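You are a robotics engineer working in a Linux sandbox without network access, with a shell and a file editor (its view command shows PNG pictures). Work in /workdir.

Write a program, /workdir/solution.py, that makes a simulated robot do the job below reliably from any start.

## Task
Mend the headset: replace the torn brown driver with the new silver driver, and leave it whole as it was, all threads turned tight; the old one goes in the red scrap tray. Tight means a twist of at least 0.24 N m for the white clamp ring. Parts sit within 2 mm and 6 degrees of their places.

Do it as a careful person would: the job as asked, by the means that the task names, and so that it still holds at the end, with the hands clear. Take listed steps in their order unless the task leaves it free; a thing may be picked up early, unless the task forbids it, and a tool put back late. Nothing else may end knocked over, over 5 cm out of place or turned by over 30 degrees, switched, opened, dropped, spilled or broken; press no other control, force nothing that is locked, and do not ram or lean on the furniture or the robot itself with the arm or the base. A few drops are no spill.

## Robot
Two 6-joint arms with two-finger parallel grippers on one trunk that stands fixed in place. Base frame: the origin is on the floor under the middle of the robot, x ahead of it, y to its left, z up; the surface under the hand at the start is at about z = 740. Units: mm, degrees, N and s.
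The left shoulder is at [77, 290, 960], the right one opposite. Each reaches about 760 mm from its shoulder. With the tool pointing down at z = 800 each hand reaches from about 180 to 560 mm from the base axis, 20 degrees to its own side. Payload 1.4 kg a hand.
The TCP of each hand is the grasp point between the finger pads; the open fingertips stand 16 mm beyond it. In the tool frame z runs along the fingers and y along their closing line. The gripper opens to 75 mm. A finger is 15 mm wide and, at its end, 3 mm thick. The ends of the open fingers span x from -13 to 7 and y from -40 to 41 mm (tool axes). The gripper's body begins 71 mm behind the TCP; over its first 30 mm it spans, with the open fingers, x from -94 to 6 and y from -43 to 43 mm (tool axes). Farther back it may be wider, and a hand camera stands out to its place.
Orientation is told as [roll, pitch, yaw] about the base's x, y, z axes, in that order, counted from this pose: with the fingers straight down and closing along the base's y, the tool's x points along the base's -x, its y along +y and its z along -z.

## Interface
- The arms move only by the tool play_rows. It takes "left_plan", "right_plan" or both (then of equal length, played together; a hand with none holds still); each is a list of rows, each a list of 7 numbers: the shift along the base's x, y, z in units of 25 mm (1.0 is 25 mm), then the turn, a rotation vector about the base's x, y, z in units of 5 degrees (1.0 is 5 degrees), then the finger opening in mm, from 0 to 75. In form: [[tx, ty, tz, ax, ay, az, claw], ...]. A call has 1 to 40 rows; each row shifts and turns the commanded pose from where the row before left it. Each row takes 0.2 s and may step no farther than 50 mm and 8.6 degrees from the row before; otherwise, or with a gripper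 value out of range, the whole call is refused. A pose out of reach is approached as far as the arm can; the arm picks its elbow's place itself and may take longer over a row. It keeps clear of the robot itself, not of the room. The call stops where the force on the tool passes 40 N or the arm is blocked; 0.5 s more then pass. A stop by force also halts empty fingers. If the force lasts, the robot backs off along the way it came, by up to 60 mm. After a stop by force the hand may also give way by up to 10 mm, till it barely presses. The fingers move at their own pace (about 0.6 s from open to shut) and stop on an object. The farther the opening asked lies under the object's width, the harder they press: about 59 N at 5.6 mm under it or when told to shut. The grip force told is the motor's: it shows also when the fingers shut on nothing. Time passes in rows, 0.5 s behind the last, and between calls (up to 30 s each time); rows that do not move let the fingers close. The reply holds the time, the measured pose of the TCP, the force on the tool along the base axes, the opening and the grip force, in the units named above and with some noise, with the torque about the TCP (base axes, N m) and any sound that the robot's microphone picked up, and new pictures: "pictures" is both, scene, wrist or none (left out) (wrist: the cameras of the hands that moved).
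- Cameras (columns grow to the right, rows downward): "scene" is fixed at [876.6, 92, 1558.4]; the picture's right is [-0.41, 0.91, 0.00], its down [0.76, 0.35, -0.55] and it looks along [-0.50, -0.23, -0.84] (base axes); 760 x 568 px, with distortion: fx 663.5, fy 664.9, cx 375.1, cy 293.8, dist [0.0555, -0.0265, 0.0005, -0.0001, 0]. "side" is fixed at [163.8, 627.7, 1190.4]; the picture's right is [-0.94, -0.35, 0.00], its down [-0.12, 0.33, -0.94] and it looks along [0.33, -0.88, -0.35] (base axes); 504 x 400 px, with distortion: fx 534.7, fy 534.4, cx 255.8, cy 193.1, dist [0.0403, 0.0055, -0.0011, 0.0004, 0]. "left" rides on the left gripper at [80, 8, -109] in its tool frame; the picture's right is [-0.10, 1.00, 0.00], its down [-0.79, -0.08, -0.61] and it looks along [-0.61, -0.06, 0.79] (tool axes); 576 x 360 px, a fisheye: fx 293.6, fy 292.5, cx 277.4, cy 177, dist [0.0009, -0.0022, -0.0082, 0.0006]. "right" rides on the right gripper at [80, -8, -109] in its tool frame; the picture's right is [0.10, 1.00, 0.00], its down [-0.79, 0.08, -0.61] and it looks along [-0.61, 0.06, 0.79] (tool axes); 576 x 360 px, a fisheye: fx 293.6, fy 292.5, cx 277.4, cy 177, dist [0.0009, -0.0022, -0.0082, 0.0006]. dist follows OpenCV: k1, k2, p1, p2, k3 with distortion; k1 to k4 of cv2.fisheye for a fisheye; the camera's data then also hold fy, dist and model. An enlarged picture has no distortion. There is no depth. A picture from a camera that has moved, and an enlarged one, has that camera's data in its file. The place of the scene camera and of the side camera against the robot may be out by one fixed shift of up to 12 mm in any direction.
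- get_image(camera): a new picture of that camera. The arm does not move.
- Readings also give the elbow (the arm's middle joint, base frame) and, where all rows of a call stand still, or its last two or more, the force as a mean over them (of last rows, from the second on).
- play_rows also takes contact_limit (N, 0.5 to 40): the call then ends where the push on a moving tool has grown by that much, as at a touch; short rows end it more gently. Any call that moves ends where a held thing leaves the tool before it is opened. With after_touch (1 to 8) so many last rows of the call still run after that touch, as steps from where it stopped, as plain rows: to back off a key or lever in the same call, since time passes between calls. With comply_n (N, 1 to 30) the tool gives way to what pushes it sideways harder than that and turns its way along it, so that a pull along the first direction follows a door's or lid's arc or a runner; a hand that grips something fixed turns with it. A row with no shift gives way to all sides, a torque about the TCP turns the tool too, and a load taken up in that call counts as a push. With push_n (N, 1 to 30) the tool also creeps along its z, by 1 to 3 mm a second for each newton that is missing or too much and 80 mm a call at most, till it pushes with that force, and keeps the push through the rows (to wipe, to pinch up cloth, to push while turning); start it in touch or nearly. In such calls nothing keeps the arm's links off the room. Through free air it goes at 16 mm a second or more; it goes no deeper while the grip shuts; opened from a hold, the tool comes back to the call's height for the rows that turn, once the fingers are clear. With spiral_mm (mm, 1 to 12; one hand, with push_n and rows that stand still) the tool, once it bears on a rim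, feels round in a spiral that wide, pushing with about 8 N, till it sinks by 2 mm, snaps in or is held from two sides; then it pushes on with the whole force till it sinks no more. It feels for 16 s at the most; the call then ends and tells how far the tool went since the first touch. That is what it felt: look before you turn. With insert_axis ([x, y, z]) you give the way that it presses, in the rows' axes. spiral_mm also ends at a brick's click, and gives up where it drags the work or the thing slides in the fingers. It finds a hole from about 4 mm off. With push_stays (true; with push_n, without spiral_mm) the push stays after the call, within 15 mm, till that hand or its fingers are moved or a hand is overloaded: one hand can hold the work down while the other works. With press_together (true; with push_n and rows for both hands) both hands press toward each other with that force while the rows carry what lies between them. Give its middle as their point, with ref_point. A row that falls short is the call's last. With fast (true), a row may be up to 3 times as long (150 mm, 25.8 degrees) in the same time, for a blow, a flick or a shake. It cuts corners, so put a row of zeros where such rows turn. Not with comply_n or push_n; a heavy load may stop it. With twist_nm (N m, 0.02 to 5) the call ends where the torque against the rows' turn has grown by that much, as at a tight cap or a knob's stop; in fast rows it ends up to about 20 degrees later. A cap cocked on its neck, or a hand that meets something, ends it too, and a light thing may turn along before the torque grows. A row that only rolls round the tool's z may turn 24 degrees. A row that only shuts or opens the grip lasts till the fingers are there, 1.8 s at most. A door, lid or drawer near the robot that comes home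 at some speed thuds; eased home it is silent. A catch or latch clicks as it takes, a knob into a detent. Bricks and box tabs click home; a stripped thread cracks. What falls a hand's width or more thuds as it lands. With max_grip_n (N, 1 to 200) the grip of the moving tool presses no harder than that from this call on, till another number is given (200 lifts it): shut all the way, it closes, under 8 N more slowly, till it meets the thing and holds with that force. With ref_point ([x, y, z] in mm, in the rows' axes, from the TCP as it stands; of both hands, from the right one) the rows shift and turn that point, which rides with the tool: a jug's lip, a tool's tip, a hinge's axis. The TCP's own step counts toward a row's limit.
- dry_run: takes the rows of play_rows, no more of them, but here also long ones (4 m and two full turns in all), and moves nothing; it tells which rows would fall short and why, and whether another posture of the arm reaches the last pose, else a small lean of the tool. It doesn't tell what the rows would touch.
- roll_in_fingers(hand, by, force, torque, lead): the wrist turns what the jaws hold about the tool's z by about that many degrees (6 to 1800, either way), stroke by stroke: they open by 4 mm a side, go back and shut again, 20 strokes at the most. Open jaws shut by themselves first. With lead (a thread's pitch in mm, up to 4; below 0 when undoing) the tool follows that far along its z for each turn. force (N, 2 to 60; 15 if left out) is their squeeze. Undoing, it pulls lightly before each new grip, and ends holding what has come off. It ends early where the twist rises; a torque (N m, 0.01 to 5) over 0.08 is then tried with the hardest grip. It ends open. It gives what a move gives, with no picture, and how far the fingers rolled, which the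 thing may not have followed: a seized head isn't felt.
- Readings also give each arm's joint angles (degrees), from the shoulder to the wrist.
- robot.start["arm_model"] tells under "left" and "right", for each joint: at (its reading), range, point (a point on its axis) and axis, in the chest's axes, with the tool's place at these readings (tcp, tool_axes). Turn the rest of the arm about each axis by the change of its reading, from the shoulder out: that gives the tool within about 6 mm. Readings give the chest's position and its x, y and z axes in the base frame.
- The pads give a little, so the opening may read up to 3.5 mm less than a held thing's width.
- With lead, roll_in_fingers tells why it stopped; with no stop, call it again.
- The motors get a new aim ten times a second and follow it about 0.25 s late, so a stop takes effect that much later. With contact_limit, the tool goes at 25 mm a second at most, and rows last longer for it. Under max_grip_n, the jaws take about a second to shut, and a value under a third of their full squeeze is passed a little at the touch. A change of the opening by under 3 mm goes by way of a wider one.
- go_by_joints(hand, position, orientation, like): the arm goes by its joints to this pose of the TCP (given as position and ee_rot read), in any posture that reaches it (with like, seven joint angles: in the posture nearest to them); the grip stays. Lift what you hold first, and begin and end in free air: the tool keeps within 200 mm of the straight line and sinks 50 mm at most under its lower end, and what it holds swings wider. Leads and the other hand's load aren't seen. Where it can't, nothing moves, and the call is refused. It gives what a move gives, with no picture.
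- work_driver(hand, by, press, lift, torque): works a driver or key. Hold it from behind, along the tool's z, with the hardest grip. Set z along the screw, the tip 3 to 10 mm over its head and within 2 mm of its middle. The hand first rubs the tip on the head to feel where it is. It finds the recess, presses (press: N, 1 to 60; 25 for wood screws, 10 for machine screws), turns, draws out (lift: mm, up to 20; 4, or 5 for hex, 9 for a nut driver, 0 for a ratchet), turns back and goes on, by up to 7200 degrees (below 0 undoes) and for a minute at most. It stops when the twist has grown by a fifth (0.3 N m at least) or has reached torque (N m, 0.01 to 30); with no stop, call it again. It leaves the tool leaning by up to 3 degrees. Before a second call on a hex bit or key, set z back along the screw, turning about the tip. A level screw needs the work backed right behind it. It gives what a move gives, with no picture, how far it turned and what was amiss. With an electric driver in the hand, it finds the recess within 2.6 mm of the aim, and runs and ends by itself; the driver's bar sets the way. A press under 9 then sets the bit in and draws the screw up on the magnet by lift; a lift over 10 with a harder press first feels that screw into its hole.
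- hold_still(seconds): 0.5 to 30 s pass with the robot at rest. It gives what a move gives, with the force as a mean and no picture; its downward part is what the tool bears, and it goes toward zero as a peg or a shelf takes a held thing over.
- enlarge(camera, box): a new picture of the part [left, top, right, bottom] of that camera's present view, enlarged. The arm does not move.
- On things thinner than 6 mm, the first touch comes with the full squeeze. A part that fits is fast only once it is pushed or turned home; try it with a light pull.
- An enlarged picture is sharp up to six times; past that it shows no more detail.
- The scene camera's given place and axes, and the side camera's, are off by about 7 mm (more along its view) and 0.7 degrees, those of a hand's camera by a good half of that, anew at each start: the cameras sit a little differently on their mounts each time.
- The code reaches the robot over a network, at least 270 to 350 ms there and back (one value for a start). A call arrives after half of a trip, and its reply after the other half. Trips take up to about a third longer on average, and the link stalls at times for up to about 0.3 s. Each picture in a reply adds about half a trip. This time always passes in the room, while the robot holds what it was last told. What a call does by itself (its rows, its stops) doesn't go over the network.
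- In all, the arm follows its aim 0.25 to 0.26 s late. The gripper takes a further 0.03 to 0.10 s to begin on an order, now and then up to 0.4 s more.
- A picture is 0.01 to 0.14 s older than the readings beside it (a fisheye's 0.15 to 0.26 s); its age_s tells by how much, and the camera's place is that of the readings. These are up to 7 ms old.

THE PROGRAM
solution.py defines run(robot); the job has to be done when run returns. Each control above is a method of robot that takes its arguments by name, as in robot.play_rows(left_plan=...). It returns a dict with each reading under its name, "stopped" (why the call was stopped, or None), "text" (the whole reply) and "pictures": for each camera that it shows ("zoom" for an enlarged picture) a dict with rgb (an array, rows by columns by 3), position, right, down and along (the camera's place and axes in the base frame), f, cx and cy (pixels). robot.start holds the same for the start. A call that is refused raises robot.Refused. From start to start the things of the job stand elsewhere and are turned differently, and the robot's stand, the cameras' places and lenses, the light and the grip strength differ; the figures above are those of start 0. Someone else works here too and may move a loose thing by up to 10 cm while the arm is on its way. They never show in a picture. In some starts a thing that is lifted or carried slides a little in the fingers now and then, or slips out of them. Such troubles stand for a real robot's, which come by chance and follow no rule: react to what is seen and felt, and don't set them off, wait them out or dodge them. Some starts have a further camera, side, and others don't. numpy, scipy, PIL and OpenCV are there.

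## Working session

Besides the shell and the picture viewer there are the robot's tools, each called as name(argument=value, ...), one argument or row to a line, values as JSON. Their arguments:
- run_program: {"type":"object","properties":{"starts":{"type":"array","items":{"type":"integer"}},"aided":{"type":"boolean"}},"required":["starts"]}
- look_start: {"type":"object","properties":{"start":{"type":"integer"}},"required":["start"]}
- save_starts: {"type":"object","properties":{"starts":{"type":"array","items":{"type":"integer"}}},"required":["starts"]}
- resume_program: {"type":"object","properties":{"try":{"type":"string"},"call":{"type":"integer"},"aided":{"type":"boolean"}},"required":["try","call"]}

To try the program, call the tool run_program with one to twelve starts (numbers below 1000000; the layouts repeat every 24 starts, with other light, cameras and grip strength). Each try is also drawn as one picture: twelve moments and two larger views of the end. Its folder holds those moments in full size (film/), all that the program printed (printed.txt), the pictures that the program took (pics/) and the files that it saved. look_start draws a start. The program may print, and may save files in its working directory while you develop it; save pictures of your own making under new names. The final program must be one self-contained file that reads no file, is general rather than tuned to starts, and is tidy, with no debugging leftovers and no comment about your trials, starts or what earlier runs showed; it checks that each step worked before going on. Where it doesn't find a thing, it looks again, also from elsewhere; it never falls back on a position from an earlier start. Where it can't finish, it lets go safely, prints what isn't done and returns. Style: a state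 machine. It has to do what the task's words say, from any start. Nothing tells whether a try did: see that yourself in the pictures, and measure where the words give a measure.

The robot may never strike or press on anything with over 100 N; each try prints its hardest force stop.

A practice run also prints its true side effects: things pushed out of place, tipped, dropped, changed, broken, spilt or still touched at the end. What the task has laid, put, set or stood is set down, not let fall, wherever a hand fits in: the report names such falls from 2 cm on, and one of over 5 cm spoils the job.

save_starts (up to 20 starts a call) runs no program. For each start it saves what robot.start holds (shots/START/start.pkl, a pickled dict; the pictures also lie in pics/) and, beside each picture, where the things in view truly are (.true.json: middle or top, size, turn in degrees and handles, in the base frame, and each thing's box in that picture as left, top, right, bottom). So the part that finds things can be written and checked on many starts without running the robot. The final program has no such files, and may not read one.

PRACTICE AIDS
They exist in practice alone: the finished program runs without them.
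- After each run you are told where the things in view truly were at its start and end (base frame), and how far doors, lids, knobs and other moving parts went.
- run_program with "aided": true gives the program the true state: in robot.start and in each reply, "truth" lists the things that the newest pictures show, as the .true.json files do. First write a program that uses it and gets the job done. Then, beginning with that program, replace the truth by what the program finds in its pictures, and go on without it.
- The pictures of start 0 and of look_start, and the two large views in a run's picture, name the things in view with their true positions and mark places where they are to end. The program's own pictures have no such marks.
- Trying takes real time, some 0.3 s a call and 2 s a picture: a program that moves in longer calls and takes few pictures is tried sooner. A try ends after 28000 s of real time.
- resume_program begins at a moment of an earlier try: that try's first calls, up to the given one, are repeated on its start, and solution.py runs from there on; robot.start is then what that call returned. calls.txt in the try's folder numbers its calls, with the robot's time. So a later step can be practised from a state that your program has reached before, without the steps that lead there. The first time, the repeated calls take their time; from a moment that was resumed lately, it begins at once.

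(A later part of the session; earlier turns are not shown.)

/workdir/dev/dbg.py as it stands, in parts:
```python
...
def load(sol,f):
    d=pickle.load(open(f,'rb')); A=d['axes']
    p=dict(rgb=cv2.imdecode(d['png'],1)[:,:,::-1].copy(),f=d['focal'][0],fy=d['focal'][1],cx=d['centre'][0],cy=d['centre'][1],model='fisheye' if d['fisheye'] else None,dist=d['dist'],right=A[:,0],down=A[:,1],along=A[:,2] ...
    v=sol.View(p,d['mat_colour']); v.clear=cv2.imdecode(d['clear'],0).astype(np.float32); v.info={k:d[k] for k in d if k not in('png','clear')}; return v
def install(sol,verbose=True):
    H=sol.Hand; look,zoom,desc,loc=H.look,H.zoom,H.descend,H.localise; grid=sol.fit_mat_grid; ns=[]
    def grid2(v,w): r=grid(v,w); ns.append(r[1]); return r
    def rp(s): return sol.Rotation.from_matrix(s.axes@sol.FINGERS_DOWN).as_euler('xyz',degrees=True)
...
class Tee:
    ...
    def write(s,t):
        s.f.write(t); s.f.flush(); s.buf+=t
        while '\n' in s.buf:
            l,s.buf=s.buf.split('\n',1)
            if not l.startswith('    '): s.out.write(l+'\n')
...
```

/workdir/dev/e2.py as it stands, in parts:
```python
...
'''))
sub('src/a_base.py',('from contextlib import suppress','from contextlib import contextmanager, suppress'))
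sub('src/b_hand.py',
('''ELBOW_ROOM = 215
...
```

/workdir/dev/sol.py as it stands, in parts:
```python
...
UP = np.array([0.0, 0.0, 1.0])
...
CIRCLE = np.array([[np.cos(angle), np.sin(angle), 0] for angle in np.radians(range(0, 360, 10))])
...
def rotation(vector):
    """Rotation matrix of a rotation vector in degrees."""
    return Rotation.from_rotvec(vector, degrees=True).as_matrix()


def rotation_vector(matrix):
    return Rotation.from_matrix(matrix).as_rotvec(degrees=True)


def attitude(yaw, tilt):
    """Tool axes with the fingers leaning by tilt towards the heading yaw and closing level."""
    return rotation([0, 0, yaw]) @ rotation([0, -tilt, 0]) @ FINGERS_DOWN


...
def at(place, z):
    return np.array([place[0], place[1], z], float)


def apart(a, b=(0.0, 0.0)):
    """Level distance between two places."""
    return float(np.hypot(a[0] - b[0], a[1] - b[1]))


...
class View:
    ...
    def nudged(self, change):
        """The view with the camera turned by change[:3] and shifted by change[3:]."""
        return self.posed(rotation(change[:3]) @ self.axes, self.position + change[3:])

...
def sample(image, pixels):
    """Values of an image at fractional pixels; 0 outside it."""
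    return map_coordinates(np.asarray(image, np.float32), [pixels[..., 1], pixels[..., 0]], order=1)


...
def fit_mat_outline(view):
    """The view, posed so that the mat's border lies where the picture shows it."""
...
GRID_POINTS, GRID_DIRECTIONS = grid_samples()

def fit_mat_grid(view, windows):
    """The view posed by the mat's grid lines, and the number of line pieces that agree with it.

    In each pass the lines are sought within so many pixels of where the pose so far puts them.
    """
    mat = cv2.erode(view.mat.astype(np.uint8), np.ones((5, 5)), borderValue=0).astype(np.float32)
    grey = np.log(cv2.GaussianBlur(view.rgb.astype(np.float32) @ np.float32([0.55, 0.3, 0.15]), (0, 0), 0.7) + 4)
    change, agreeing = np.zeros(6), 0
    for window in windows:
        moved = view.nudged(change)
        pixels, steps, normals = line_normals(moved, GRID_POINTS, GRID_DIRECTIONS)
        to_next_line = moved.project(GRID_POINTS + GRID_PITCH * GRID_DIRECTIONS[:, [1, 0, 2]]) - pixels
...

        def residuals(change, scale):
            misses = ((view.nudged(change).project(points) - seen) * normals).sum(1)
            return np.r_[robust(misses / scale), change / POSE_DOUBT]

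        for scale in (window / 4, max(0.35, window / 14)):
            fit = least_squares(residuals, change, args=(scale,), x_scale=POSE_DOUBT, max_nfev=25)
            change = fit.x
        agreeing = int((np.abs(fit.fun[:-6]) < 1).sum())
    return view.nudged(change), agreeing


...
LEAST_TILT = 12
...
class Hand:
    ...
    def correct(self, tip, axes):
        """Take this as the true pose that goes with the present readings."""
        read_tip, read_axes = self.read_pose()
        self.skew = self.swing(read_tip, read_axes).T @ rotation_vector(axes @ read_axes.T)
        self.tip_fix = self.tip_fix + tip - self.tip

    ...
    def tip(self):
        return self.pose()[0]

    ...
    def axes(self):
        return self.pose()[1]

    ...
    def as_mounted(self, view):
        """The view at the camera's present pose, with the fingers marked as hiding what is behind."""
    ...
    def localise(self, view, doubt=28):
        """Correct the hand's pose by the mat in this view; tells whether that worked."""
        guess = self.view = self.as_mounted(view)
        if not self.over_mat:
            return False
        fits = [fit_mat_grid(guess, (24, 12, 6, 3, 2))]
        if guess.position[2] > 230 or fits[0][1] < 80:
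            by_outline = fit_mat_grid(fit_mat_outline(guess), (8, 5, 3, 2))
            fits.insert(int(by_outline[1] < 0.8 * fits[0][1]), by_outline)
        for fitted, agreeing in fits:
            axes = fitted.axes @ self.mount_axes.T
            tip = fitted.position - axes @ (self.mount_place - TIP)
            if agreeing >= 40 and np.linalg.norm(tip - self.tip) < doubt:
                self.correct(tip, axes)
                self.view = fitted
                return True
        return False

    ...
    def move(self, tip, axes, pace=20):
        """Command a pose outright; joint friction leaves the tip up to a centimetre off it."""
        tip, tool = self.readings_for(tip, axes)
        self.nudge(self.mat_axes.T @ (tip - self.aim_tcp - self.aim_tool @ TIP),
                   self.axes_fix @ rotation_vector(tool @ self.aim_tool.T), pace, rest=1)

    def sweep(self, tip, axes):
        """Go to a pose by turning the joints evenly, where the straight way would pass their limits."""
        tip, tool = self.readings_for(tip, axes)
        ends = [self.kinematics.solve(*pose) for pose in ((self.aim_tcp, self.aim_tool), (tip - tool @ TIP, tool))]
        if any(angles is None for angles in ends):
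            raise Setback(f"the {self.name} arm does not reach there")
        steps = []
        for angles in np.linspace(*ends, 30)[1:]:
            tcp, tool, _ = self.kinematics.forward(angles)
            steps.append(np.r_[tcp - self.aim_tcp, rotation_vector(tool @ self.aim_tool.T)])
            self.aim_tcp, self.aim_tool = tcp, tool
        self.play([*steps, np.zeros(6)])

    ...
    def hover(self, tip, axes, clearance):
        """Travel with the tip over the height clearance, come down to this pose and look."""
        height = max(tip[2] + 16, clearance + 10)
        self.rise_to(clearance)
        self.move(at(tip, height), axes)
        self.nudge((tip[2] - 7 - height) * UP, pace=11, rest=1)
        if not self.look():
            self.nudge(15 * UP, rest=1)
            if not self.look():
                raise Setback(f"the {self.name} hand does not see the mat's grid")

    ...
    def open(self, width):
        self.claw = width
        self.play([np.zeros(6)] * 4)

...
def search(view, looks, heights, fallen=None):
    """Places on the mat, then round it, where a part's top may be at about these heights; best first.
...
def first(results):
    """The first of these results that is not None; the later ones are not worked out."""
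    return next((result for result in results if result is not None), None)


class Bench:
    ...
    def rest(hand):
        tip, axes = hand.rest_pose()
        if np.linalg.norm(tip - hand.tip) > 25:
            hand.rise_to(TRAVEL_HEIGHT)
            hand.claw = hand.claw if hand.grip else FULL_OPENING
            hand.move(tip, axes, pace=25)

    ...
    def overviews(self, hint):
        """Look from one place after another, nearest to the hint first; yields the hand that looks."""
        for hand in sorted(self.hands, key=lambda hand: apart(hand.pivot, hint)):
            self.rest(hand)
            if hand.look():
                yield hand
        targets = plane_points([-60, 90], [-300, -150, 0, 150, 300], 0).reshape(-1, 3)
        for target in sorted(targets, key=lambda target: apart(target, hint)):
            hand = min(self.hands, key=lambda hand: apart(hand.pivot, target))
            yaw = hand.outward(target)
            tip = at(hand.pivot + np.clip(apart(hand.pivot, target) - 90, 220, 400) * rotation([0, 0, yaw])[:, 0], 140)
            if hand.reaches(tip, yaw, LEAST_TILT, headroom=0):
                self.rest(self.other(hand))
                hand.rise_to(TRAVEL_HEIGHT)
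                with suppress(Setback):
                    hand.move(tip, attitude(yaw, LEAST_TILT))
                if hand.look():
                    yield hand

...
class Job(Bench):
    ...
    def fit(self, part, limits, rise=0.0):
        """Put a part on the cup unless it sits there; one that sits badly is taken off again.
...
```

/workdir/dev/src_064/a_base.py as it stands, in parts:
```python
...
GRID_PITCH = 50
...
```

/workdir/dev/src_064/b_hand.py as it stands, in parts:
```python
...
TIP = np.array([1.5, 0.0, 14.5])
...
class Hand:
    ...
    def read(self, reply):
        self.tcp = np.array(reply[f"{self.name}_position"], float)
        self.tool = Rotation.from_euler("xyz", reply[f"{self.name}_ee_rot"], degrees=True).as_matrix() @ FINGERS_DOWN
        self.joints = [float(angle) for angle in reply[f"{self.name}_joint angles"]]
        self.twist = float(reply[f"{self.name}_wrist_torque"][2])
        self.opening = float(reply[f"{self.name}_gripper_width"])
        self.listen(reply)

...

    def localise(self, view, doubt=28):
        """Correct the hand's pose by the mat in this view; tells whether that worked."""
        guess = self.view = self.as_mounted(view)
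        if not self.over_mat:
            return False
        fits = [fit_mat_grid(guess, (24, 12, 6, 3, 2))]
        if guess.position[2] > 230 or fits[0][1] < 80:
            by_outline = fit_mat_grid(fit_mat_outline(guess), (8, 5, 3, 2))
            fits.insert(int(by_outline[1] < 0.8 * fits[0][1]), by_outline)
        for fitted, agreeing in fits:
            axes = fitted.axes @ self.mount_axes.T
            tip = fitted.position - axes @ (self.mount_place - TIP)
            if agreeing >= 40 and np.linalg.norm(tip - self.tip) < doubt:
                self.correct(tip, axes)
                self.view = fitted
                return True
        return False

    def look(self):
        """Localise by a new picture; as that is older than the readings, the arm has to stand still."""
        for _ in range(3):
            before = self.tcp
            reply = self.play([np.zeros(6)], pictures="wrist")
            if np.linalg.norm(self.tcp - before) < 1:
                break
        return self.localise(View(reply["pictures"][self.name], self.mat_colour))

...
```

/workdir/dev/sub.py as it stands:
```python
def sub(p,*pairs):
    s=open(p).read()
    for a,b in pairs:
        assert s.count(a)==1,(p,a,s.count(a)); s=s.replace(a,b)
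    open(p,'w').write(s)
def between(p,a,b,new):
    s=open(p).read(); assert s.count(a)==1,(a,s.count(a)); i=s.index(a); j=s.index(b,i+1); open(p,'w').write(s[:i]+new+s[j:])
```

```bash
cd /workdir/dev; sed -n 520,1100p src/d_job.py
```

```text
            return seen.at_height(part.seat) if seated else seen.top

        def snapped():
            return part is PAD and was_loose and self.pad_fast

        grip = self.close_on(hand, part, see, axes, self.tilt, part.depth, tolerance=1.2 if part in DRIVERS else 2.5)
        gripped = hand.tip
        if part is PAD:
            hand.nudge(2 * UP, -3 * hand.ahead)
        hand.ease_up(7 if part is PAD else 4, until=snapped)
        came = not snapped() and self.cup_stays(hand, part)
        if part is PAD:
            self.heard.append("pop" if came else "snap")
        if came:
            hand.grip = grip
            self.on_cup.remove(part)
            return True
        if part is PAD:
            hand.look()
            self.see_held(hand, grip)
            gripped = at(self.nest, PAD.seat) - axes @ grip.offset
            hand.align(gripped, axes)
            hand.centre(gripped, 1.5)
        hand.descend(gripped - 2 * UP, stall=20)
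        self.let_go(hand, part.opening, part.seat + 14)
        return False

    @staticmethod
    def let_go(hand, opening, height):
        hand.relax(0.7)
        hand.grip = None
        hand.open(min(opening, FULL_OPENING))
        hand.rise_to(height, pace=6)

    # -- carrying

    def carry(self, hand, top, yaw, above):
        """Bring the held part over the place for its top, passing over the headset."""
        grip = hand.grip
        axes = attitude(yaw, grip.tilt)
        offset = axes @ grip.offset
        over = max([HEADSET_HEIGHT, *(part.seat for part in self.on_cup)])
        clearance = over + 8 + grip.part.height + grip.droop - offset[2]
        self.rest(self.other(hand))
        hand.ease_up(clearance + 4 - hand.tip[2])
        hand.hover(top - offset + (above + grip.droop) * UP, axes, clearance)
        if not hand.holds:
            raise Setback(f"the {grip.part.name} has slipped")
        return axes

    @staticmethod
    def hide_held(hand):
        part, top = hand.grip.part, hand.tip + hand.axes @ hand.grip.offset
        hand.view.hide(np.vstack([top + (part.radius + 4) * CIRCLE + z * UP for z in (3, -part.height - 3)]))

    def lower_and_release(self, hand, top, axes):
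        """Stand the held part where its top is to be and let go of it."""
        grip, part = hand.grip, hand.grip.part
        goal = top + grip.droop * UP - axes @ grip.offset
        hand.align(goal, axes)
        hand.descend(goal, above=9)
        hand.look()
        hand.descend(goal - 0.5 * UP, stall=4)
        if hand.tip[2] > goal[2] + 6:
            hand.look()
            self.see_held(hand, grip)
        self.room.mark(top, part.radius + 3, False)
        reached = hand.tip + hand.axes @ grip.offset
        if reached[2] > top[2] + grip.droop + 6:
            raise Setback(f"something lies under the {part.name}")
        (self.lost if part.upright else self.places)[part.kind] = at(reached, top[2])
        self.let_go(hand, part.opening - 2, top[2] + 18)

    def put_down(self, hand, cost, allowed=lambda place: True):
        """Set the held part down on the bare spot that costs least."""
        part, tilt = hand.grip.part, hand.grip.tilt
        wanted = part.aside + part.opening / 2 + 10
        for _ in range(4):
            spot = self.room.spot(part.radius + 7, wanted, cost,
                                  lambda place: hand.reaches_out(at(place, part.height), tilt) and allowed(place))
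            top, room = at(spot, part.height), self.room.clearance(spot)
            axes = self.carry(hand, top, hand.outward(spot), above=28)
            self.hide_held(hand)
            self.room.revise(hand.view, spot, wanted)
            if self.room.clearance(spot) >= min(room, wanted - 8):
                return self.lower_and_release(hand, top, axes)
        raise Setback(f"no spot stays free for the {part.name}")

    def park(self, hand):
        """Set the held part down near the cup, on the hand's own side."""
        side = np.sign(hand.pivot[1] - self.other(hand).pivot[1])
        self.put_down(hand, lambda place: apart(place, self.cup) + 0.5 * max(apart(place, hand.pivot), 280)
                      + 300 * (side * (place[1] - self.cup[1]) < 60))

    def pass_on(self, hand, taker, tilt):
        """Set the held part down where the taker reaches it with this tilt, and neither arm has to stretch."""
        part, start = hand.grip.part, hand.tip
        self.put_down(hand,
                      lambda place: max(apart(place, each.pivot) for each in self.hands) + 0.3 * apart(place, start),
                      lambda place: taker.reaches_out(at(place, part.height + 15), tilt))

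    def fetch(self, hand, part, least_tilt, most_tilt, depth):
        """Take up a loose part with a tilt in this range; it is first moved nearer if need be."""
        top = self.find(part)
        if hand.least_tilt(top) > most_tilt:
            self.survey()
            bearer, tilt = self.nearest_hand(top)
            self.pick_up(bearer, part, tilt, max(part.depth, 0.4 * part.height))
            self.pass_on(bearer, hand, least_tilt)
            top = self.find(part)
        self.pick_up(hand, part, np.clip(hand.least_tilt(top), least_tilt, most_tilt), depth)

    # -- putting together

    def put_on(self, part, rise=0.0):
        """Fetch a part, lower it onto the cup and let go of it."""
        hand = self.worker
        self.fetch(hand, part, self.tilt, max(self.tilt, MOST_SEATING_TILT), part.depth)
        if part in DRIVERS and not 2 < (hand.axes @ hand.grip.offset)[2] < 6:
            self.places[part] = hand.tip + hand.axes @ hand.grip.offset
            self.let_go(hand, part.opening, TRAVEL_HEIGHT)
            raise Setback("the fingers sit too deep or too high on the driver")

        def goal():
            self.see_cup(hand)
            self.see_held(hand, hand.grip)
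            if hand.grip.lean > 4.5:
                raise Setback(f"the {part.name} does not sit level in the fingers")
            return at(self.cup, part.seat + rise) - axes @ hand.grip.offset

        for _ in range(3):
            yaw = hand.outward(self.cup) + self.veer
            axes = self.carry(hand, at(self.cup, part.seat + rise), yaw, above=part.entry + 20)
            aim = goal()
            hand.align(aim, axes)
            hand.descend(aim, above=part.entry + 5)
            hand.look()
            aim = goal()
            hand.descend(aim, above=part.entry)
            hand.look()
            hand.centre(aim, 1.5 if part is PAD else 0.8)
            hand.descend(aim, stall=5)
            hand.look()
            goal()
            if self.is_down_on_cup(hand):
                return self.leave_on_cup(hand)
        raise Setback(f"the {part.name} does not go down into its place")

    def is_down_on_cup(self, hand):
        """Whether the held part is in its place.  Lifted from there, ring and pad might take the headset along."""
        part, top = hand.grip.part, hand.tip + hand.axes @ hand.grip.offset
        across, above = {PAD: (5, 6), RING: (4, THREAD_RISE + 2.4), GRILLE: (1.6, 2.4)}.get(part, (1.6, 3))
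        return apart(top, self.cup) < across and top[2] < part.seat + above

    def leave_on_cup(self, hand):
        part = hand.grip.part
        self.on_cup.add(part)
        self.let_go(hand, part.width + (20 if part is PAD else 9), part.seat + 18)

    def seating(self, part, yaw):
        """How far a part on the cup is from its seat, in mm and in degrees."""
        self.worker.claw = FULL_OPENING
        self.hover_over_cup(part, yaw)
        seen = self.see_on_cup(self.worker, part)
        if seen is None:
            self.lose(part, self.cup, "is not seen on the cup")
        return np.array([apart(seen.at_height(part.seat), self.cup), seen.lean])

    def sits(self, part, limits):
        """Whether a part's seating is within these limits; before work is undone, it is looked at again."""
        return any(np.all(self.seating(part, yaw) < limits) for yaw in (0, 30, -30))

    def press_pad(self, yaw):
        """Push the pad home with both open fingers on its crest."""
        hand = self.worker
        hand.claw = 72
        axes = self.hover_over_cup(PAD, yaw)
        goal = at(self.cup, PAD.seat - 10)
        hand.align(goal, axes)
        hand.descend(goal, stall=4)
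        for _ in range(3):
            hand.nudge(-9 * UP, pace=3)
        hand.rise_to(PAD.seat + 12)

    def widest_stroke(self):
        """How far to either side the worker can turn over the cup with reach to spare, and with which tilt."""
        hand, yaw = self.worker, self.worker.outward(self.cup)
        tip = at(self.cup, RING.seat - RING.depth) + 10 * rotation([0, 0, yaw])[:, 0]
        strokes = [(span, tilt) for span in range(80, 10, -10) for tilt in (self.tilt, self.tilt + 6)]
        return next(((span, tilt) for span, tilt in strokes
                     if all(hand.reaches(tip, yaw + side * span, tilt, 25) for side in (-1, 1))), strokes[-1])

    def stroke(self, direction, step, done=lambda: False):
        """Grip the ring and turn it by one stroke of the wrist, or until done(); gives the angle."""
        span, tilt = self.widest_stroke()
        hand, span = self.worker, max(span - abs(self.veer), 20)
        hand.claw = RING.opening
        axes = self.hover_over_cup(RING, -direction * span, tilt=tilt)
        if self.see_on_cup(hand, RING) is None:
            raise Setback("the clamp ring is not seen on the cup")
        goal = at(self.cup, RING.seat - RING.depth + 1)
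        hand.align(goal, axes)
        hand.descend(goal, above=RING.depth + 6)
        hand.look()
        hand.centre(goal, 2.5)
        hand.descend(goal, stall=6)
        if hand.tip[2] > goal[2] + 3 or apart(hand.tip, goal) > 4:
            raise Setback("the fingers do not get round the clamp ring")
        hand.relax(0.5)
        hand.shut(40)
        if abs(hand.opening - RING.width) > 3:
            raise Setback(f"the fingers read {hand.opening:.1f} mm on the clamp ring")
        start = hand.yaw
        hand.nudge(-10 * UP, pace=5)
        count = int(np.ceil(2 * span / step))
        with suppress(GripLost):
            for _ in range(count):
                hand.nudge(np.zeros(3), direction * 2 * span / count * UP)
                if done():
                    break
        angle = abs(wrap(hand.yaw - start))
        self.let_go(hand, RING.opening, RING.seat + 12)
        return angle


# ---------------------------------------------------------------- the job

class Job(Bench):
    """The state machine: each state does a step, checks it and returns the next state.

    A state that meets a setback is followed by the state recover, and then taken up again.
    """

    VEERS = (0, 0, 20, -20, 10, -10, 0, 20, -20, 0)   # one for each try that a state is given

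    def __init__(self, robot):
        super().__init__(robot)
        self.troubles = (Setback, robot.Refused, ValueError, cv2.error)   # the last two from fits that break down
        self.interrupted = None
        self.tries = Counter()
        self.unscrewed, self.to_unscrew = 0.0, THREAD_TURN
        self.done = {"take the torn driver out": False, "put the torn driver in the tray": False,
                     "fit the new driver": False, "fit the grille": False,
                     "tighten the clamp ring": False, "fit the ear pad": False}

    def run(self):
        state = self.get_bearings
        while state is not None:
            name = state.__name__.replace("_", " ")
            if self.tries[name] == len(self.VEERS):
                print(f"Giving up at: {name}")
                break
            self.veer = self.VEERS[self.tries[name]]
            self.tries[name] += 1
            try:
                print(name)
                state = state()
            except self.troubles as setback:
                print(f"  setback: {setback}")
                self.interrupted = self.interrupted if state == self.recover else state
                state = self.recover
        for hand in self.hands if self.located else ():
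            self.withdraw(hand)
        missing = [step for step, done in self.done.items() if not done]
        print("Not done: " + "; ".join(missing) if missing else "The headset is mended.")

    def empty(self, hand):
        """Set down what a hand still holds, open it and lift it clear."""
        if hand.grip and not hand.holds:
            self.lost[hand.grip.part.kind], hand.grip = hand.tip, None
        if hand.grip and self.is_down_on_cup(hand):
            self.leave_on_cup(hand)
        if hand.grip:
            self.park(hand)
        height = STRAY_HEIGHT if self.lost else TRAVEL_HEIGHT
        if hand.tip[2] < height - 2:
            self.let_go(hand, max(hand.claw, hand.opening + 10), height)

    def withdraw(self, hand):
        """Leave the hand empty and clear of the work; what finds no spot is lowered where it is."""
        with suppress(*self.troubles):
            self.empty(hand)
        with suppress(*self.troubles):
            if hand.grip:
                hand.descend(at(hand.tip, 0), stall=4)
                self.let_go(hand, hand.grip.part.opening, STRAY_HEIGHT)
            self.rest(hand)

    # -- states

    def recover(self):
        for hand in self.hands if self.located else ():
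            self.empty(hand)
        if OLD_DRIVER in self.lost and self.tray and self.tray_is_filled():
            del self.lost[OLD_DRIVER]
            self.interrupted = self.check_tray
        for part in list(self.lost):
            self.retrieve(part)
        del self.tries["recover"]
        return self.interrupted

    def get_bearings(self):
        if not self.located:
            self.locate_hands()
        for hand in self.hands:
            self.rest(hand)
        for hand in self.hands:
            if hand.look():
                self.room.add(hand.view)
        self.square_up()
        pad = first(self.spy(hand, PAD, PAD.seat, HEADSET_LOOKS) for hand in self.overviews(np.zeros(3)))
        if pad is None:
            raise Setback("the headset is not to be seen")
        self.cup = at(pad, 0)
        self.worker, self.tilt = self.nearest_hand(at(self.cup, 35))
        self.helper = self.other(self.worker)
        return self.loosen_pad

    def loosen_pad(self):
        for _ in range(4):
            if PAD in self.on_cup and self.pad_fast:
                self.pry_pad()
        return self.take_pad_off

    def remove(self, part):
        """Take a part off the cup and set it aside, unless it is off; tells whether it is off now."""
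        if part in self.on_cup and self.take_off(part):
            self.park(self.worker)
        return part not in self.on_cup

    def take_pad_off(self):
        return self.unscrew_ring if self.remove(PAD) else self.loosen_pad

    def unscrew_ring(self):
        while RING in self.on_cup and self.unscrewed < self.to_unscrew:
            self.unscrewed += max(self.stroke(+1, 180), 20)
        return self.take_ring_off

    def take_ring_off(self):
        if self.remove(RING):
            return self.fit_grille if self.done["fit the new driver"] else self.take_grille_off
        self.to_unscrew = self.unscrewed + 100
        return self.unscrew_ring

    def take_grille_off(self):
        if not self.remove(GRILLE):
            raise Setback("the grille sticks")
        return self.take_old_driver_out

    def take_old_driver_out(self):
        if OLD_DRIVER in self.on_cup:
            if not self.take_off(OLD_DRIVER):
                raise Setback("the torn driver sticks")
            self.pass_on(self.worker, self.helper, MOST_SEATING_TILT)
        self.done["take the torn driver out"] = True
        return self.scrap_old_driver

    def scrap_old_driver(self):
        self.find_tray()
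        height = (TRAY_FLOOR + OLD_DRIVER.height) * UP
        hand, tilt = self.nearest_hand(self.tray.middle + height)
        self.fetch(hand, OLD_DRIVER, tilt, tilt + 14, 0.4 * OLD_DRIVER.height)
        for _ in range(3):
            middle = self.tray.middle
            axes = self.carry(hand, middle + height, hand.outward(middle), above=34)
            self.hide_held(hand)
            tray = find_tray(hand.view)
            if tray is None:
                break
            self.tray = tray
            if apart(tray.middle, middle) < 10:
                self.lower_and_release(hand, tray.middle + height, axes)
                return self.check_tray
        raise Setback("the scrap tray is no longer where it was")

    def check_tray(self):
        if self.tray_is_filled():
            self.done["put the torn driver in the tray"] = True
            return self.fit_new_driver
        self.places.pop(OLD_DRIVER, None)
        self.lost[OLD_DRIVER], self.interrupted = self.tray.middle, self.scrap_old_driver
        return self.recover

    def fit(self, part, limits, rise=0.0):
        """Put a part on the cup unless it sits there; one that sits badly is taken off again.

        A ring that does not come off has taken the thread, and is judged when it has been tightened.
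        """
        if part not in self.on_cup:
            self.put_on(part, rise)
        if not self.sits(part, limits) and (self.remove(part) or part is not RING):
            raise Setback(f"the {part.name} did not sit in its place")

    def fit_new_driver(self):
        self.fit(NEW_DRIVER, limits=(1.6, 3.5))
        self.done["fit the new driver"] = True
        return self.fit_grille

    def fit_grille(self):
        self.fit(GRILLE, limits=(2.0, 2.5))
        self.done["fit the grille"] = True
        return self.set_ring_on

    def set_ring_on(self):
        self.fit(RING, limits=(THREAD_RISE + 3, 5), rise=THREAD_RISE)
        return self.tighten_ring

    def tighten_ring(self):
        hand, twists, turned = self.worker, [], 0.0

        def tight():
            running = np.clip(np.median(twists), 0.05, 0.35) if twists else 0.15
            return bool(twists) and twists[-1] > running + TIGHT_TWIST

        def feel():
            twists.append(hand.twist)
            return tight()

        if RING not in self.on_cup:
            return self.set_ring_on
        while not tight() and turned < 1400:
            turned += max(self.stroke(-1, 40 if turned < 420 else 10, feel), 20)
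        if tight() and self.sits(RING, (1.6, 3)):
            self.done["tighten the clamp ring"] = True
            return self.fit_pad
        print("  the clamp ring has not gone down tight; it is taken off again")
        self.unscrewed, self.to_unscrew = 0.0, min(turned, THREAD_TURN) + 100
        return self.unscrew_ring

    def fit_pad(self):
        if PAD not in self.on_cup:
            self.put_on(PAD)
        for yaw in (0, 45, -45):
            if not self.pad_fast:
                self.press_pad(yaw)
        if not self.pad_fast and self.remove(PAD):
            raise Setback("the ear pad has not gone home")
        if not self.sits(PAD, (2 + NEST_PLAY, 3)):
            self.pry_pad()
            self.remove(PAD)
            raise Setback("the ear pad sat askew")
        self.done["fit the ear pad"] = True
        return None


def run(robot):
    Job(robot).run()
```

```bash
cd /workdir/dev; python3 - <<'E'
from sub import *
sub('src/a_base.py',
('''    """The view posed by the mat's grid lines, and the number of line pieces that agree with it.

''','''    """The view posed by the mat's grid lines, and how many line pieces agree with it in the poorer direction.

'''),
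('''def fit_mat_grid(view, windows):''','''def fit_mat_grid(view, windows=(24, 12, 6, 3, 2)):'''),
('''        agreeing = int((np.abs(fit.fun[:-6]) < 1).sum())
    return view.nudged(change), agreeing
''','''        agreeing = int(GRID_DIRECTIONS[free][found][np.abs(fit.fun[:-6]) < 1, :2].sum(0).min())
    return view.nudged(change), agreeing


def fit_mat(view):
    """The poses in which this view matches the mat, the likeliest first.

    From a guess that lies between the grid's lines they are not found, so places round it are tried.
    """
    fits = [fit_mat_grid(view)]
    if fits[0][1] < 40:
        fits += [fit_mat_grid(view.nudged(np.r_[0, 0, 0, 16 * way])) for way in CIRCLE[::4]]
        fits.sort(key=lambda fit: apart(fit[0].position, view.position))
    if view.position[2] > 230 or max(agreeing for _, agreeing in fits) < 40:
        fits.insert(0, fit_mat_grid(fit_mat_outline(view), (8, 5, 3, 2)))
    least = max(15, 0.75 * max(agreeing for _, agreeing in fits))
    return [fitted for fitted, agreeing in fits if agreeing >= least]
'''))
between('src/b_hand.py','''        guess = self.view = self.as_mounted(view)''','''                self.correct(tip, axes)
                self.view = fitted''','''XX''') if False else None
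sub('src/b_hand.py',
('''        guess = self.view = self.as_mounted(view)
        if not self.over_mat:
            return False
        fits = [fit_mat_grid(guess, (24, 12, 6, 3, 2))]
        if guess.position[2] > 230 or fits[0][1] < 80:
            by_outline = fit_mat_grid(fit_mat_outline(guess), (8, 5, 3, 2))
            fits.insert(int(by_outline[1] < 0.8 * fits[0][1]), by_outline)
        for fitted, agreeing in fits:
''','''        self.view = self.as_mounted(view)
        for fitted in fit_mat(self.view) if self.over_mat else ():
'''),
('''            if agreeing >= 40 and np.linalg.norm(tip - self.tip) < doubt:''','''            if np.linalg.norm(tip - self.tip) < doubt:'''))
E
python3 build.py; sed -i 's/def grid2(v,w): r=grid(v,w);/def grid2(v,*w): r=grid(v,*w);/' dbg.py
cat > g2.py <<'E'
import os; os.environ['OMP_NUM_THREADS']='1'
import sol,sol_069 as old,dbg,glob,numpy as np,cv2,random,re,time,pickle,sys
from multiprocessing import Pool
cv2.setNumThreads(1)
def oldloc(g):
    fits=[old.fit_mat_grid(g,(24,12,6,3,2))]
    if g.position[2]>230 or fits[0][1]<80:
        o=old.fit_mat_grid(old.fit_mat_outline(g),(8,5,3,2)); fits.insert(int(o[1]<0.8*fits[0][1]),o)
    return [f for f,a in fits if a>=40]
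def one(a):
    i,f=a; rng=np.random.default_rng(i)
    v=dbg.load(sol,f); loc=v.axes.T@(v.info['tip']-v.position); tip=lambda w:w.position+w.axes@loc
    ang=rng.uniform(0,6.3); r=rng.uniform(8,24)
    g=v.nudged(np.r_[rng.normal(0,0.8,3),r*np.cos(ang),r*np.sin(ang),rng.normal(0,1.5)])
    out=[]
    for fn in (oldloc,sol.fit_mat):
        t=time.time(); w=next((w for w in fn(g) if np.linalg.norm(tip(w)-tip(g))<28),None)
        out.append((-1 if w is None else float(np.linalg.norm(tip(w)-tip(v))),time.time()-t))
    return f,v.position[2],tip(g)-tip(v),out
if __name__=='__main__':
    R=pickle.load(open('g1.pk','rb')); R=[e for e in R if min(e[2][0],e[2][2])>5]
    random.seed(1); fs=[e[0] for e in random.sample(R,160)]+[e[0] for e in sorted(R,key=lambda e:min(e[2][0],e[2][2]))[:30]]
    with Pool(2) as p: R=p.map(one,list(enumerate(fs)))
    for k in (0,1):
        e=np.array([r[3][k][0] for r in R]); print('fail',(e<0).sum(),'wrong',(e>2).sum(),'>1',(e>1).sum(),'>0.5',(e>0.5).sum(),'time',np.mean([r[3][k][1] for r in R]))
    for r in R:
        if not 0<=r[3][1][0]<1: print(r[0][8:],round(r[1]),r[2],round(r[3][0][0],1),round(r[3][1][0],1))
E
time python3 g2.py
```

```text
fail 9 wrong 25 >1 25 >0.5 26 time 0.16649203551443
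fail 3 wrong 2 >1 2 >0.5 6 time 0.4357248682724802
062_start120/v0252w.pkl 123 [ 11.1 -14.8   6.7] 15.0 15.0
065_start162/v0870w.pkl 160 [ -3.  -27.1  -3. ] 50.0 50.0
068_start173/v0466w.pkl 139 [  6.8 -20.2   3.5] -1 -1
065_start162/v1025w.pkl 166 [-7.  21.6 -4. ] -1 -1
065_start160/v0657w.pkl 93 [ 21.8 -13.9  -0.5] -1 -1
real	1m0.132s
user	1m47.276s
sys	0m1.053s
```

```bash
cd /workdir/dev; cat > g3.py <<'E'
from g2 import *
np.set_printoptions(precision=1,suppress=True)
R=pickle.load(open('g1.pk','rb')); R=[e for e in R if min(e[2][0],e[2][2])>5]
print('least counts',sorted(min(e[2][0],e[2][2]) for e in R)[:40], np.mean([min(e[2][0],e[2][2])<40 for e in R]))
random.seed(1); fs=[e for e in random.sample(R,160)]+[e for e in sorted(R,key=lambda e:min(e[2][0],e[2][2]))[:30]]
for i,e in enumerate(fs):
    f=e[0]
    if any(k in f for k in ('120/v0252w','173/v0466w','162/v1025w','160/v0657w')):
        rng=np.random.default_rng(i)
        v=dbg.load(sol,f); loc=v.axes.T@(v.info['tip']-v.position); tip=lambda w:w.position+w.axes@loc
        ang=rng.uniform(0,6.3); r=rng.uniform(8,24)
        c=np.r_[rng.normal(0,0.8,3),r*np.cos(ang),r*np.sin(ang),rng.normal(0,1.5)]
        g=v.nudged(c); print(f,e[2],c)
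        for s in [np.zeros(3)]+list(16*sol.CIRCLE[::4]):
            w,a=sol.fit_mat_grid(g.nudged(np.r_[0,0,0,s])); print('   ',s+c[3:],a,tip(w)-tip(v))
E
python3 g3.py
```

```text
least counts [21, 22, 24, 25, 27, 30, 30, 30, 30, 33, 33, 33, 34, 35, 36, 36, 38, 39, 40, 40, 41, 42, 42, 42, 43, 43, 44, 44, 45, 45, 46, 46, 46, 46, 46, 46, 46, 46, 47, 47] 0.0027658266748617085
../runs/062_start120/v0252w.pkl (135, 164, 107, 160) [ -1.3  -2.3  -0.3   6.9 -11.9   1.9]
    [  6.9 -11.9   1.9] 46 [-6.5  1.  13.4]
    [ 22.9 -11.9   1.9] 92 [50. -0. -0.]
    [19.1 -1.7  1.9] 1 [34.7 -0.  -0.1]
    [9.7 3.8 1.9] 117 [-0. -0.  0.]
    [-1.1  1.9  1.9] 113 [-0.  0.  0.]
    [-8.2 -6.5  1.9] 104 [ 0.  0. -0.]
    [ -8.2 -17.4   1.9] 6 [ -0.1 -23.3   0.2]
    [ -1.1 -25.8   1.9] 6 [ -0.2 -23.3   0.3]
    [  9.7 -27.7   1.9] 106 [ 0. -0. -0.]
    [ 19.1 -22.2   1.9] 9 [ 34.4 -14.   19.9]
../runs/068_start173/v0466w.pkl (141, 181, 98, 222) [ -0.9  -0.9   0.6   4.8 -20.    0.9]
    [  4.8 -20.    0.9] 98 [  0. -50.  -0.]
    [ 20.8 -20.    0.9] 8 [ 34.4 -29.6  15.2]
    [17.  -9.7  0.9] 2 [35.9 -0.1  0.1]
    [ 7.6 -4.3  0.9] 100 [-0. -0. -0.]
    [-3.2 -6.2  0.9] 98 [-0. -0. -0.]
    [-10.3 -14.5   0.9] 100 [-0. -0. -0.]
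    [-10.3 -25.5   0.9] 97 [  0. -50.  -0.]
    [ -3.2 -33.9   0.9] 94 [  0. -50.  -0.]
    [  7.6 -35.8   0.9] 94 [  0. -50.  -0.]
    [ 17.  -30.3   0.9] 93 [  0. -50.  -0.]
../runs/065_start162/v1025w.pkl (137, 160, 99, 199) [-0.3  0.1  1.5 -8.1 19.7 -4.1]
    [-8.1 19.7 -4.1] 109 [ 0. 50. -0.]
    [ 7.9 19.7 -4.1] 98 [ 0. 50. -0.]
    [ 4.1 30.  -4.1] 109 [ 0. 50. -0.]
    [-5.3 35.4 -4.1] 101 [ 0. 50.  0.]
    [-16.1  33.5  -4.1] 100 [-0. 50.  0.]
    [-23.2  25.2  -4.1] 99 [-0. 50.  0.]
    [-23.2  14.2  -4.1] 105 [0. 0. 0.]
    [-16.1   5.8  -4.1] 99 [0. 0. 0.]
    [-5.3  3.9 -4.1] 97 [ 0. -0. -0.]
    [ 4.1  9.4 -4.1] 104 [ 0.  0. -0.]
../runs/065_start160/v0657w.pkl (40, 87, 82, 133) [ -0.6   0.   -1.2  20.2 -11.    0.3]
    [ 20.2 -11.    0.3] 11 [ 21.5  -7.2 -16. ]
    [ 36.2 -11.    0.3] 65 [50.  0. -0.]
    [32.5 -0.8  0.3] 63 [50.  0. -0.]
    [23.   4.7  0.3] 40 [-0. -0.  0.]
    [12.2  2.8  0.3] 40 [-0. -0. -0.]
    [ 5.2 -5.6  0.3] 40 [-0. -0.  0.]
    [  5.2 -16.5   0.3] 9 [ 10.  -15.8  -9.4]
    [ 12.2 -24.9   0.3] 2 [  1.8 -19.2  -2. ]
    [ 23.  -26.8   0.3] 40 [ -0. -50.  -0.]
    [ 32.5 -21.3   0.3] 33 [41.7 -5.9  8.7]
```

```bash
cd /workdir/dev; python3 - <<'E'
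from sub import *
s=open('src/a_base.py').read()
s=s[:s.index('def fit_mat(view)')]+'''def fit_mat(view, doubt):
    """The view in the pose, within doubt mm of its own, that matches the mat best; or None.

    From high up the mat's border tells which of the grid's lines is which.  From low down the lines
    are only found close to where they are sought, so an unsure fit is tried from places all round.
    """
    def shift(fitted):
        return np.linalg.norm(fitted.position - view.position)

    fitted, agreeing = fit_mat_grid(view)
    merits = {fitted: agreeing}
    if view.position[2] > 230:
        fitted, agreeing = fit_mat_grid(fit_mat_outline(view), (8, 5, 3, 2))
        merits[fitted] = 1.25 * agreeing
    elif agreeing < 50 or shift(fitted) > 8:
        merits.update(fit_mat_grid(view.nudged(np.r_[0, 0, 0, 16 * way])) for way in CIRCLE[::4])
    return max((fitted for fitted in merits if merits[fitted] >= 15 and shift(fitted) < doubt),
               key=merits.get, default=None)
'''
open('src/a_base.py','w').write(s)
s=open('src/b_hand.py').read()
a=s.index("        self.view = self.as_mounted(view)\n        for fitted"); b=s.index("    def look(self)")
s=s[:a]+'''        self.view = self.as_mounted(view)
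        fitted = fit_mat(self.view, doubt) if self.over_mat else None
        if fitted:
            axes = fitted.axes @ self.mount_axes.T
            self.correct(fitted.position - axes @ (self.mount_place - TIP), axes)
            self.view = fitted
        return fitted is not None

'''+s[b:]
s=s.replace("def localise(self, view, doubt=28):","def localise(self, view, doubt=GRID_PITCH / 2):")
open('src/b_hand.py','w').write(s)
E
python3 build.py
python3 - <<'E'
s=open('/workdir/dev/g2.py').read()
s=s.replace("for fn in (oldloc,sol.fit_mat):","for fn in (oldloc,lambda g:[w for w in [sol.fit_mat(g,25)] if w]):").replace("if np.linalg.norm(tip(w)-tip(g))<28),None)","if fn is not oldloc or np.linalg.norm(tip(w)-tip(g))<28),None)").replace("random.sample(R,160)","random.sample(R,260)")
open('/workdir/dev/g2.py','w').write(s)
E
time python3 g2.py; grep -h 'look' ../runs/0[56]*_start*/log.txt | python3 -c "
import sys,re,numpy as np
J=[]
for l in sys.stdin:
    m=re.search(r'\[(\d+)\] look (\w)\s+tip=\[([^\]]*)\].*jump=\[([^\]]*)\] n=\[([^\]]*)\]',l)
    if m and int(m[1])>8:
        t=np.array(m[3].split(),float); j=np.array(m[4].split(),float)
        if t[2]>130: J.append((round(float(np.linalg.norm(j)),1),m[1]))
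print(sorted(J)[::-1][:20])"; grep -c FAILED ../runs/06*_start*/log.txt | grep -v ':0'
```

```text
fail 9 wrong 37 >1 37 >0.5 37 time 0.13765527873203673
fail 0 wrong 0 >1 0 >0.5 2 time 0.9789714270624621
[(16.1, '446'), (15.5, '10'), (13.5, '11'), (13.4, '549'), (13.1, '543'), (13.0, '611'), (11.3, '547'), (10.8, '85'), (10.5, '11'), (10.3, '749'), (10.3, '11'), (10.2, '11'), (10.1, '484'), (10.0, '11'), (9.9, '496'), (9.7, '11'), (9.7, '10'), (9.7, '10'), (9.5, '477'), (9.5, '446')]
real	2m49.491s
user	5m14.462s
sys	0m1.088s
```

```bash
cd /workdir/dev; python3 - <<'E'
from sub import *
sub('src/b_hand.py',
('''    def sweep(self, tip, axes):''','''    def travel(self, tip, axes, pace=20):
        """Move to a pose; the readings' error grows along the way, so a long one has a look in its middle."""
        if apart(tip, self.tip) > 300:
            self.move((tip + self.tip) / 2 + 3 * UP, rotation(rotation_vector(axes @ self.axes.T) / 2) @ self.axes, pace)
            self.look()
        self.move(tip, axes, pace)

    def sweep(self, tip, axes):'''),
('''        self.move(at(tip, height), axes)
''','''        self.travel(at(tip, height), axes)
'''))
sub('src/b_hand.py',
('''            self.move((tip + self.tip) / 2 + 3 * UP, rotation(rotation_vector(axes @ self.axes.T) / 2) @ self.axes, pace)
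''','''            half_turn = rotation(rotation_vector(axes @ self.axes.T) / 2)
            self.move((tip + self.tip) / 2 + 3 * UP, half_turn @ self.axes, pace)
'''))
sub('src/d_job.py',('hand.move(tip, axes, pace=25)','hand.travel(tip, axes, pace=25)'),
('hand.move(tip, attitude(yaw, LEAST_TILT))','hand.travel(tip, attitude(yaw, LEAST_TILT))'))
E
python3 build.py; cp sol.py sol_070.py; cat wrap.py; cp wrap.py ../solution.py
```

```text
import sys; sys.path.insert(0,'/workdir/dev')
import sol,dbg
def run(robot): dbg.main(sol,robot)
```

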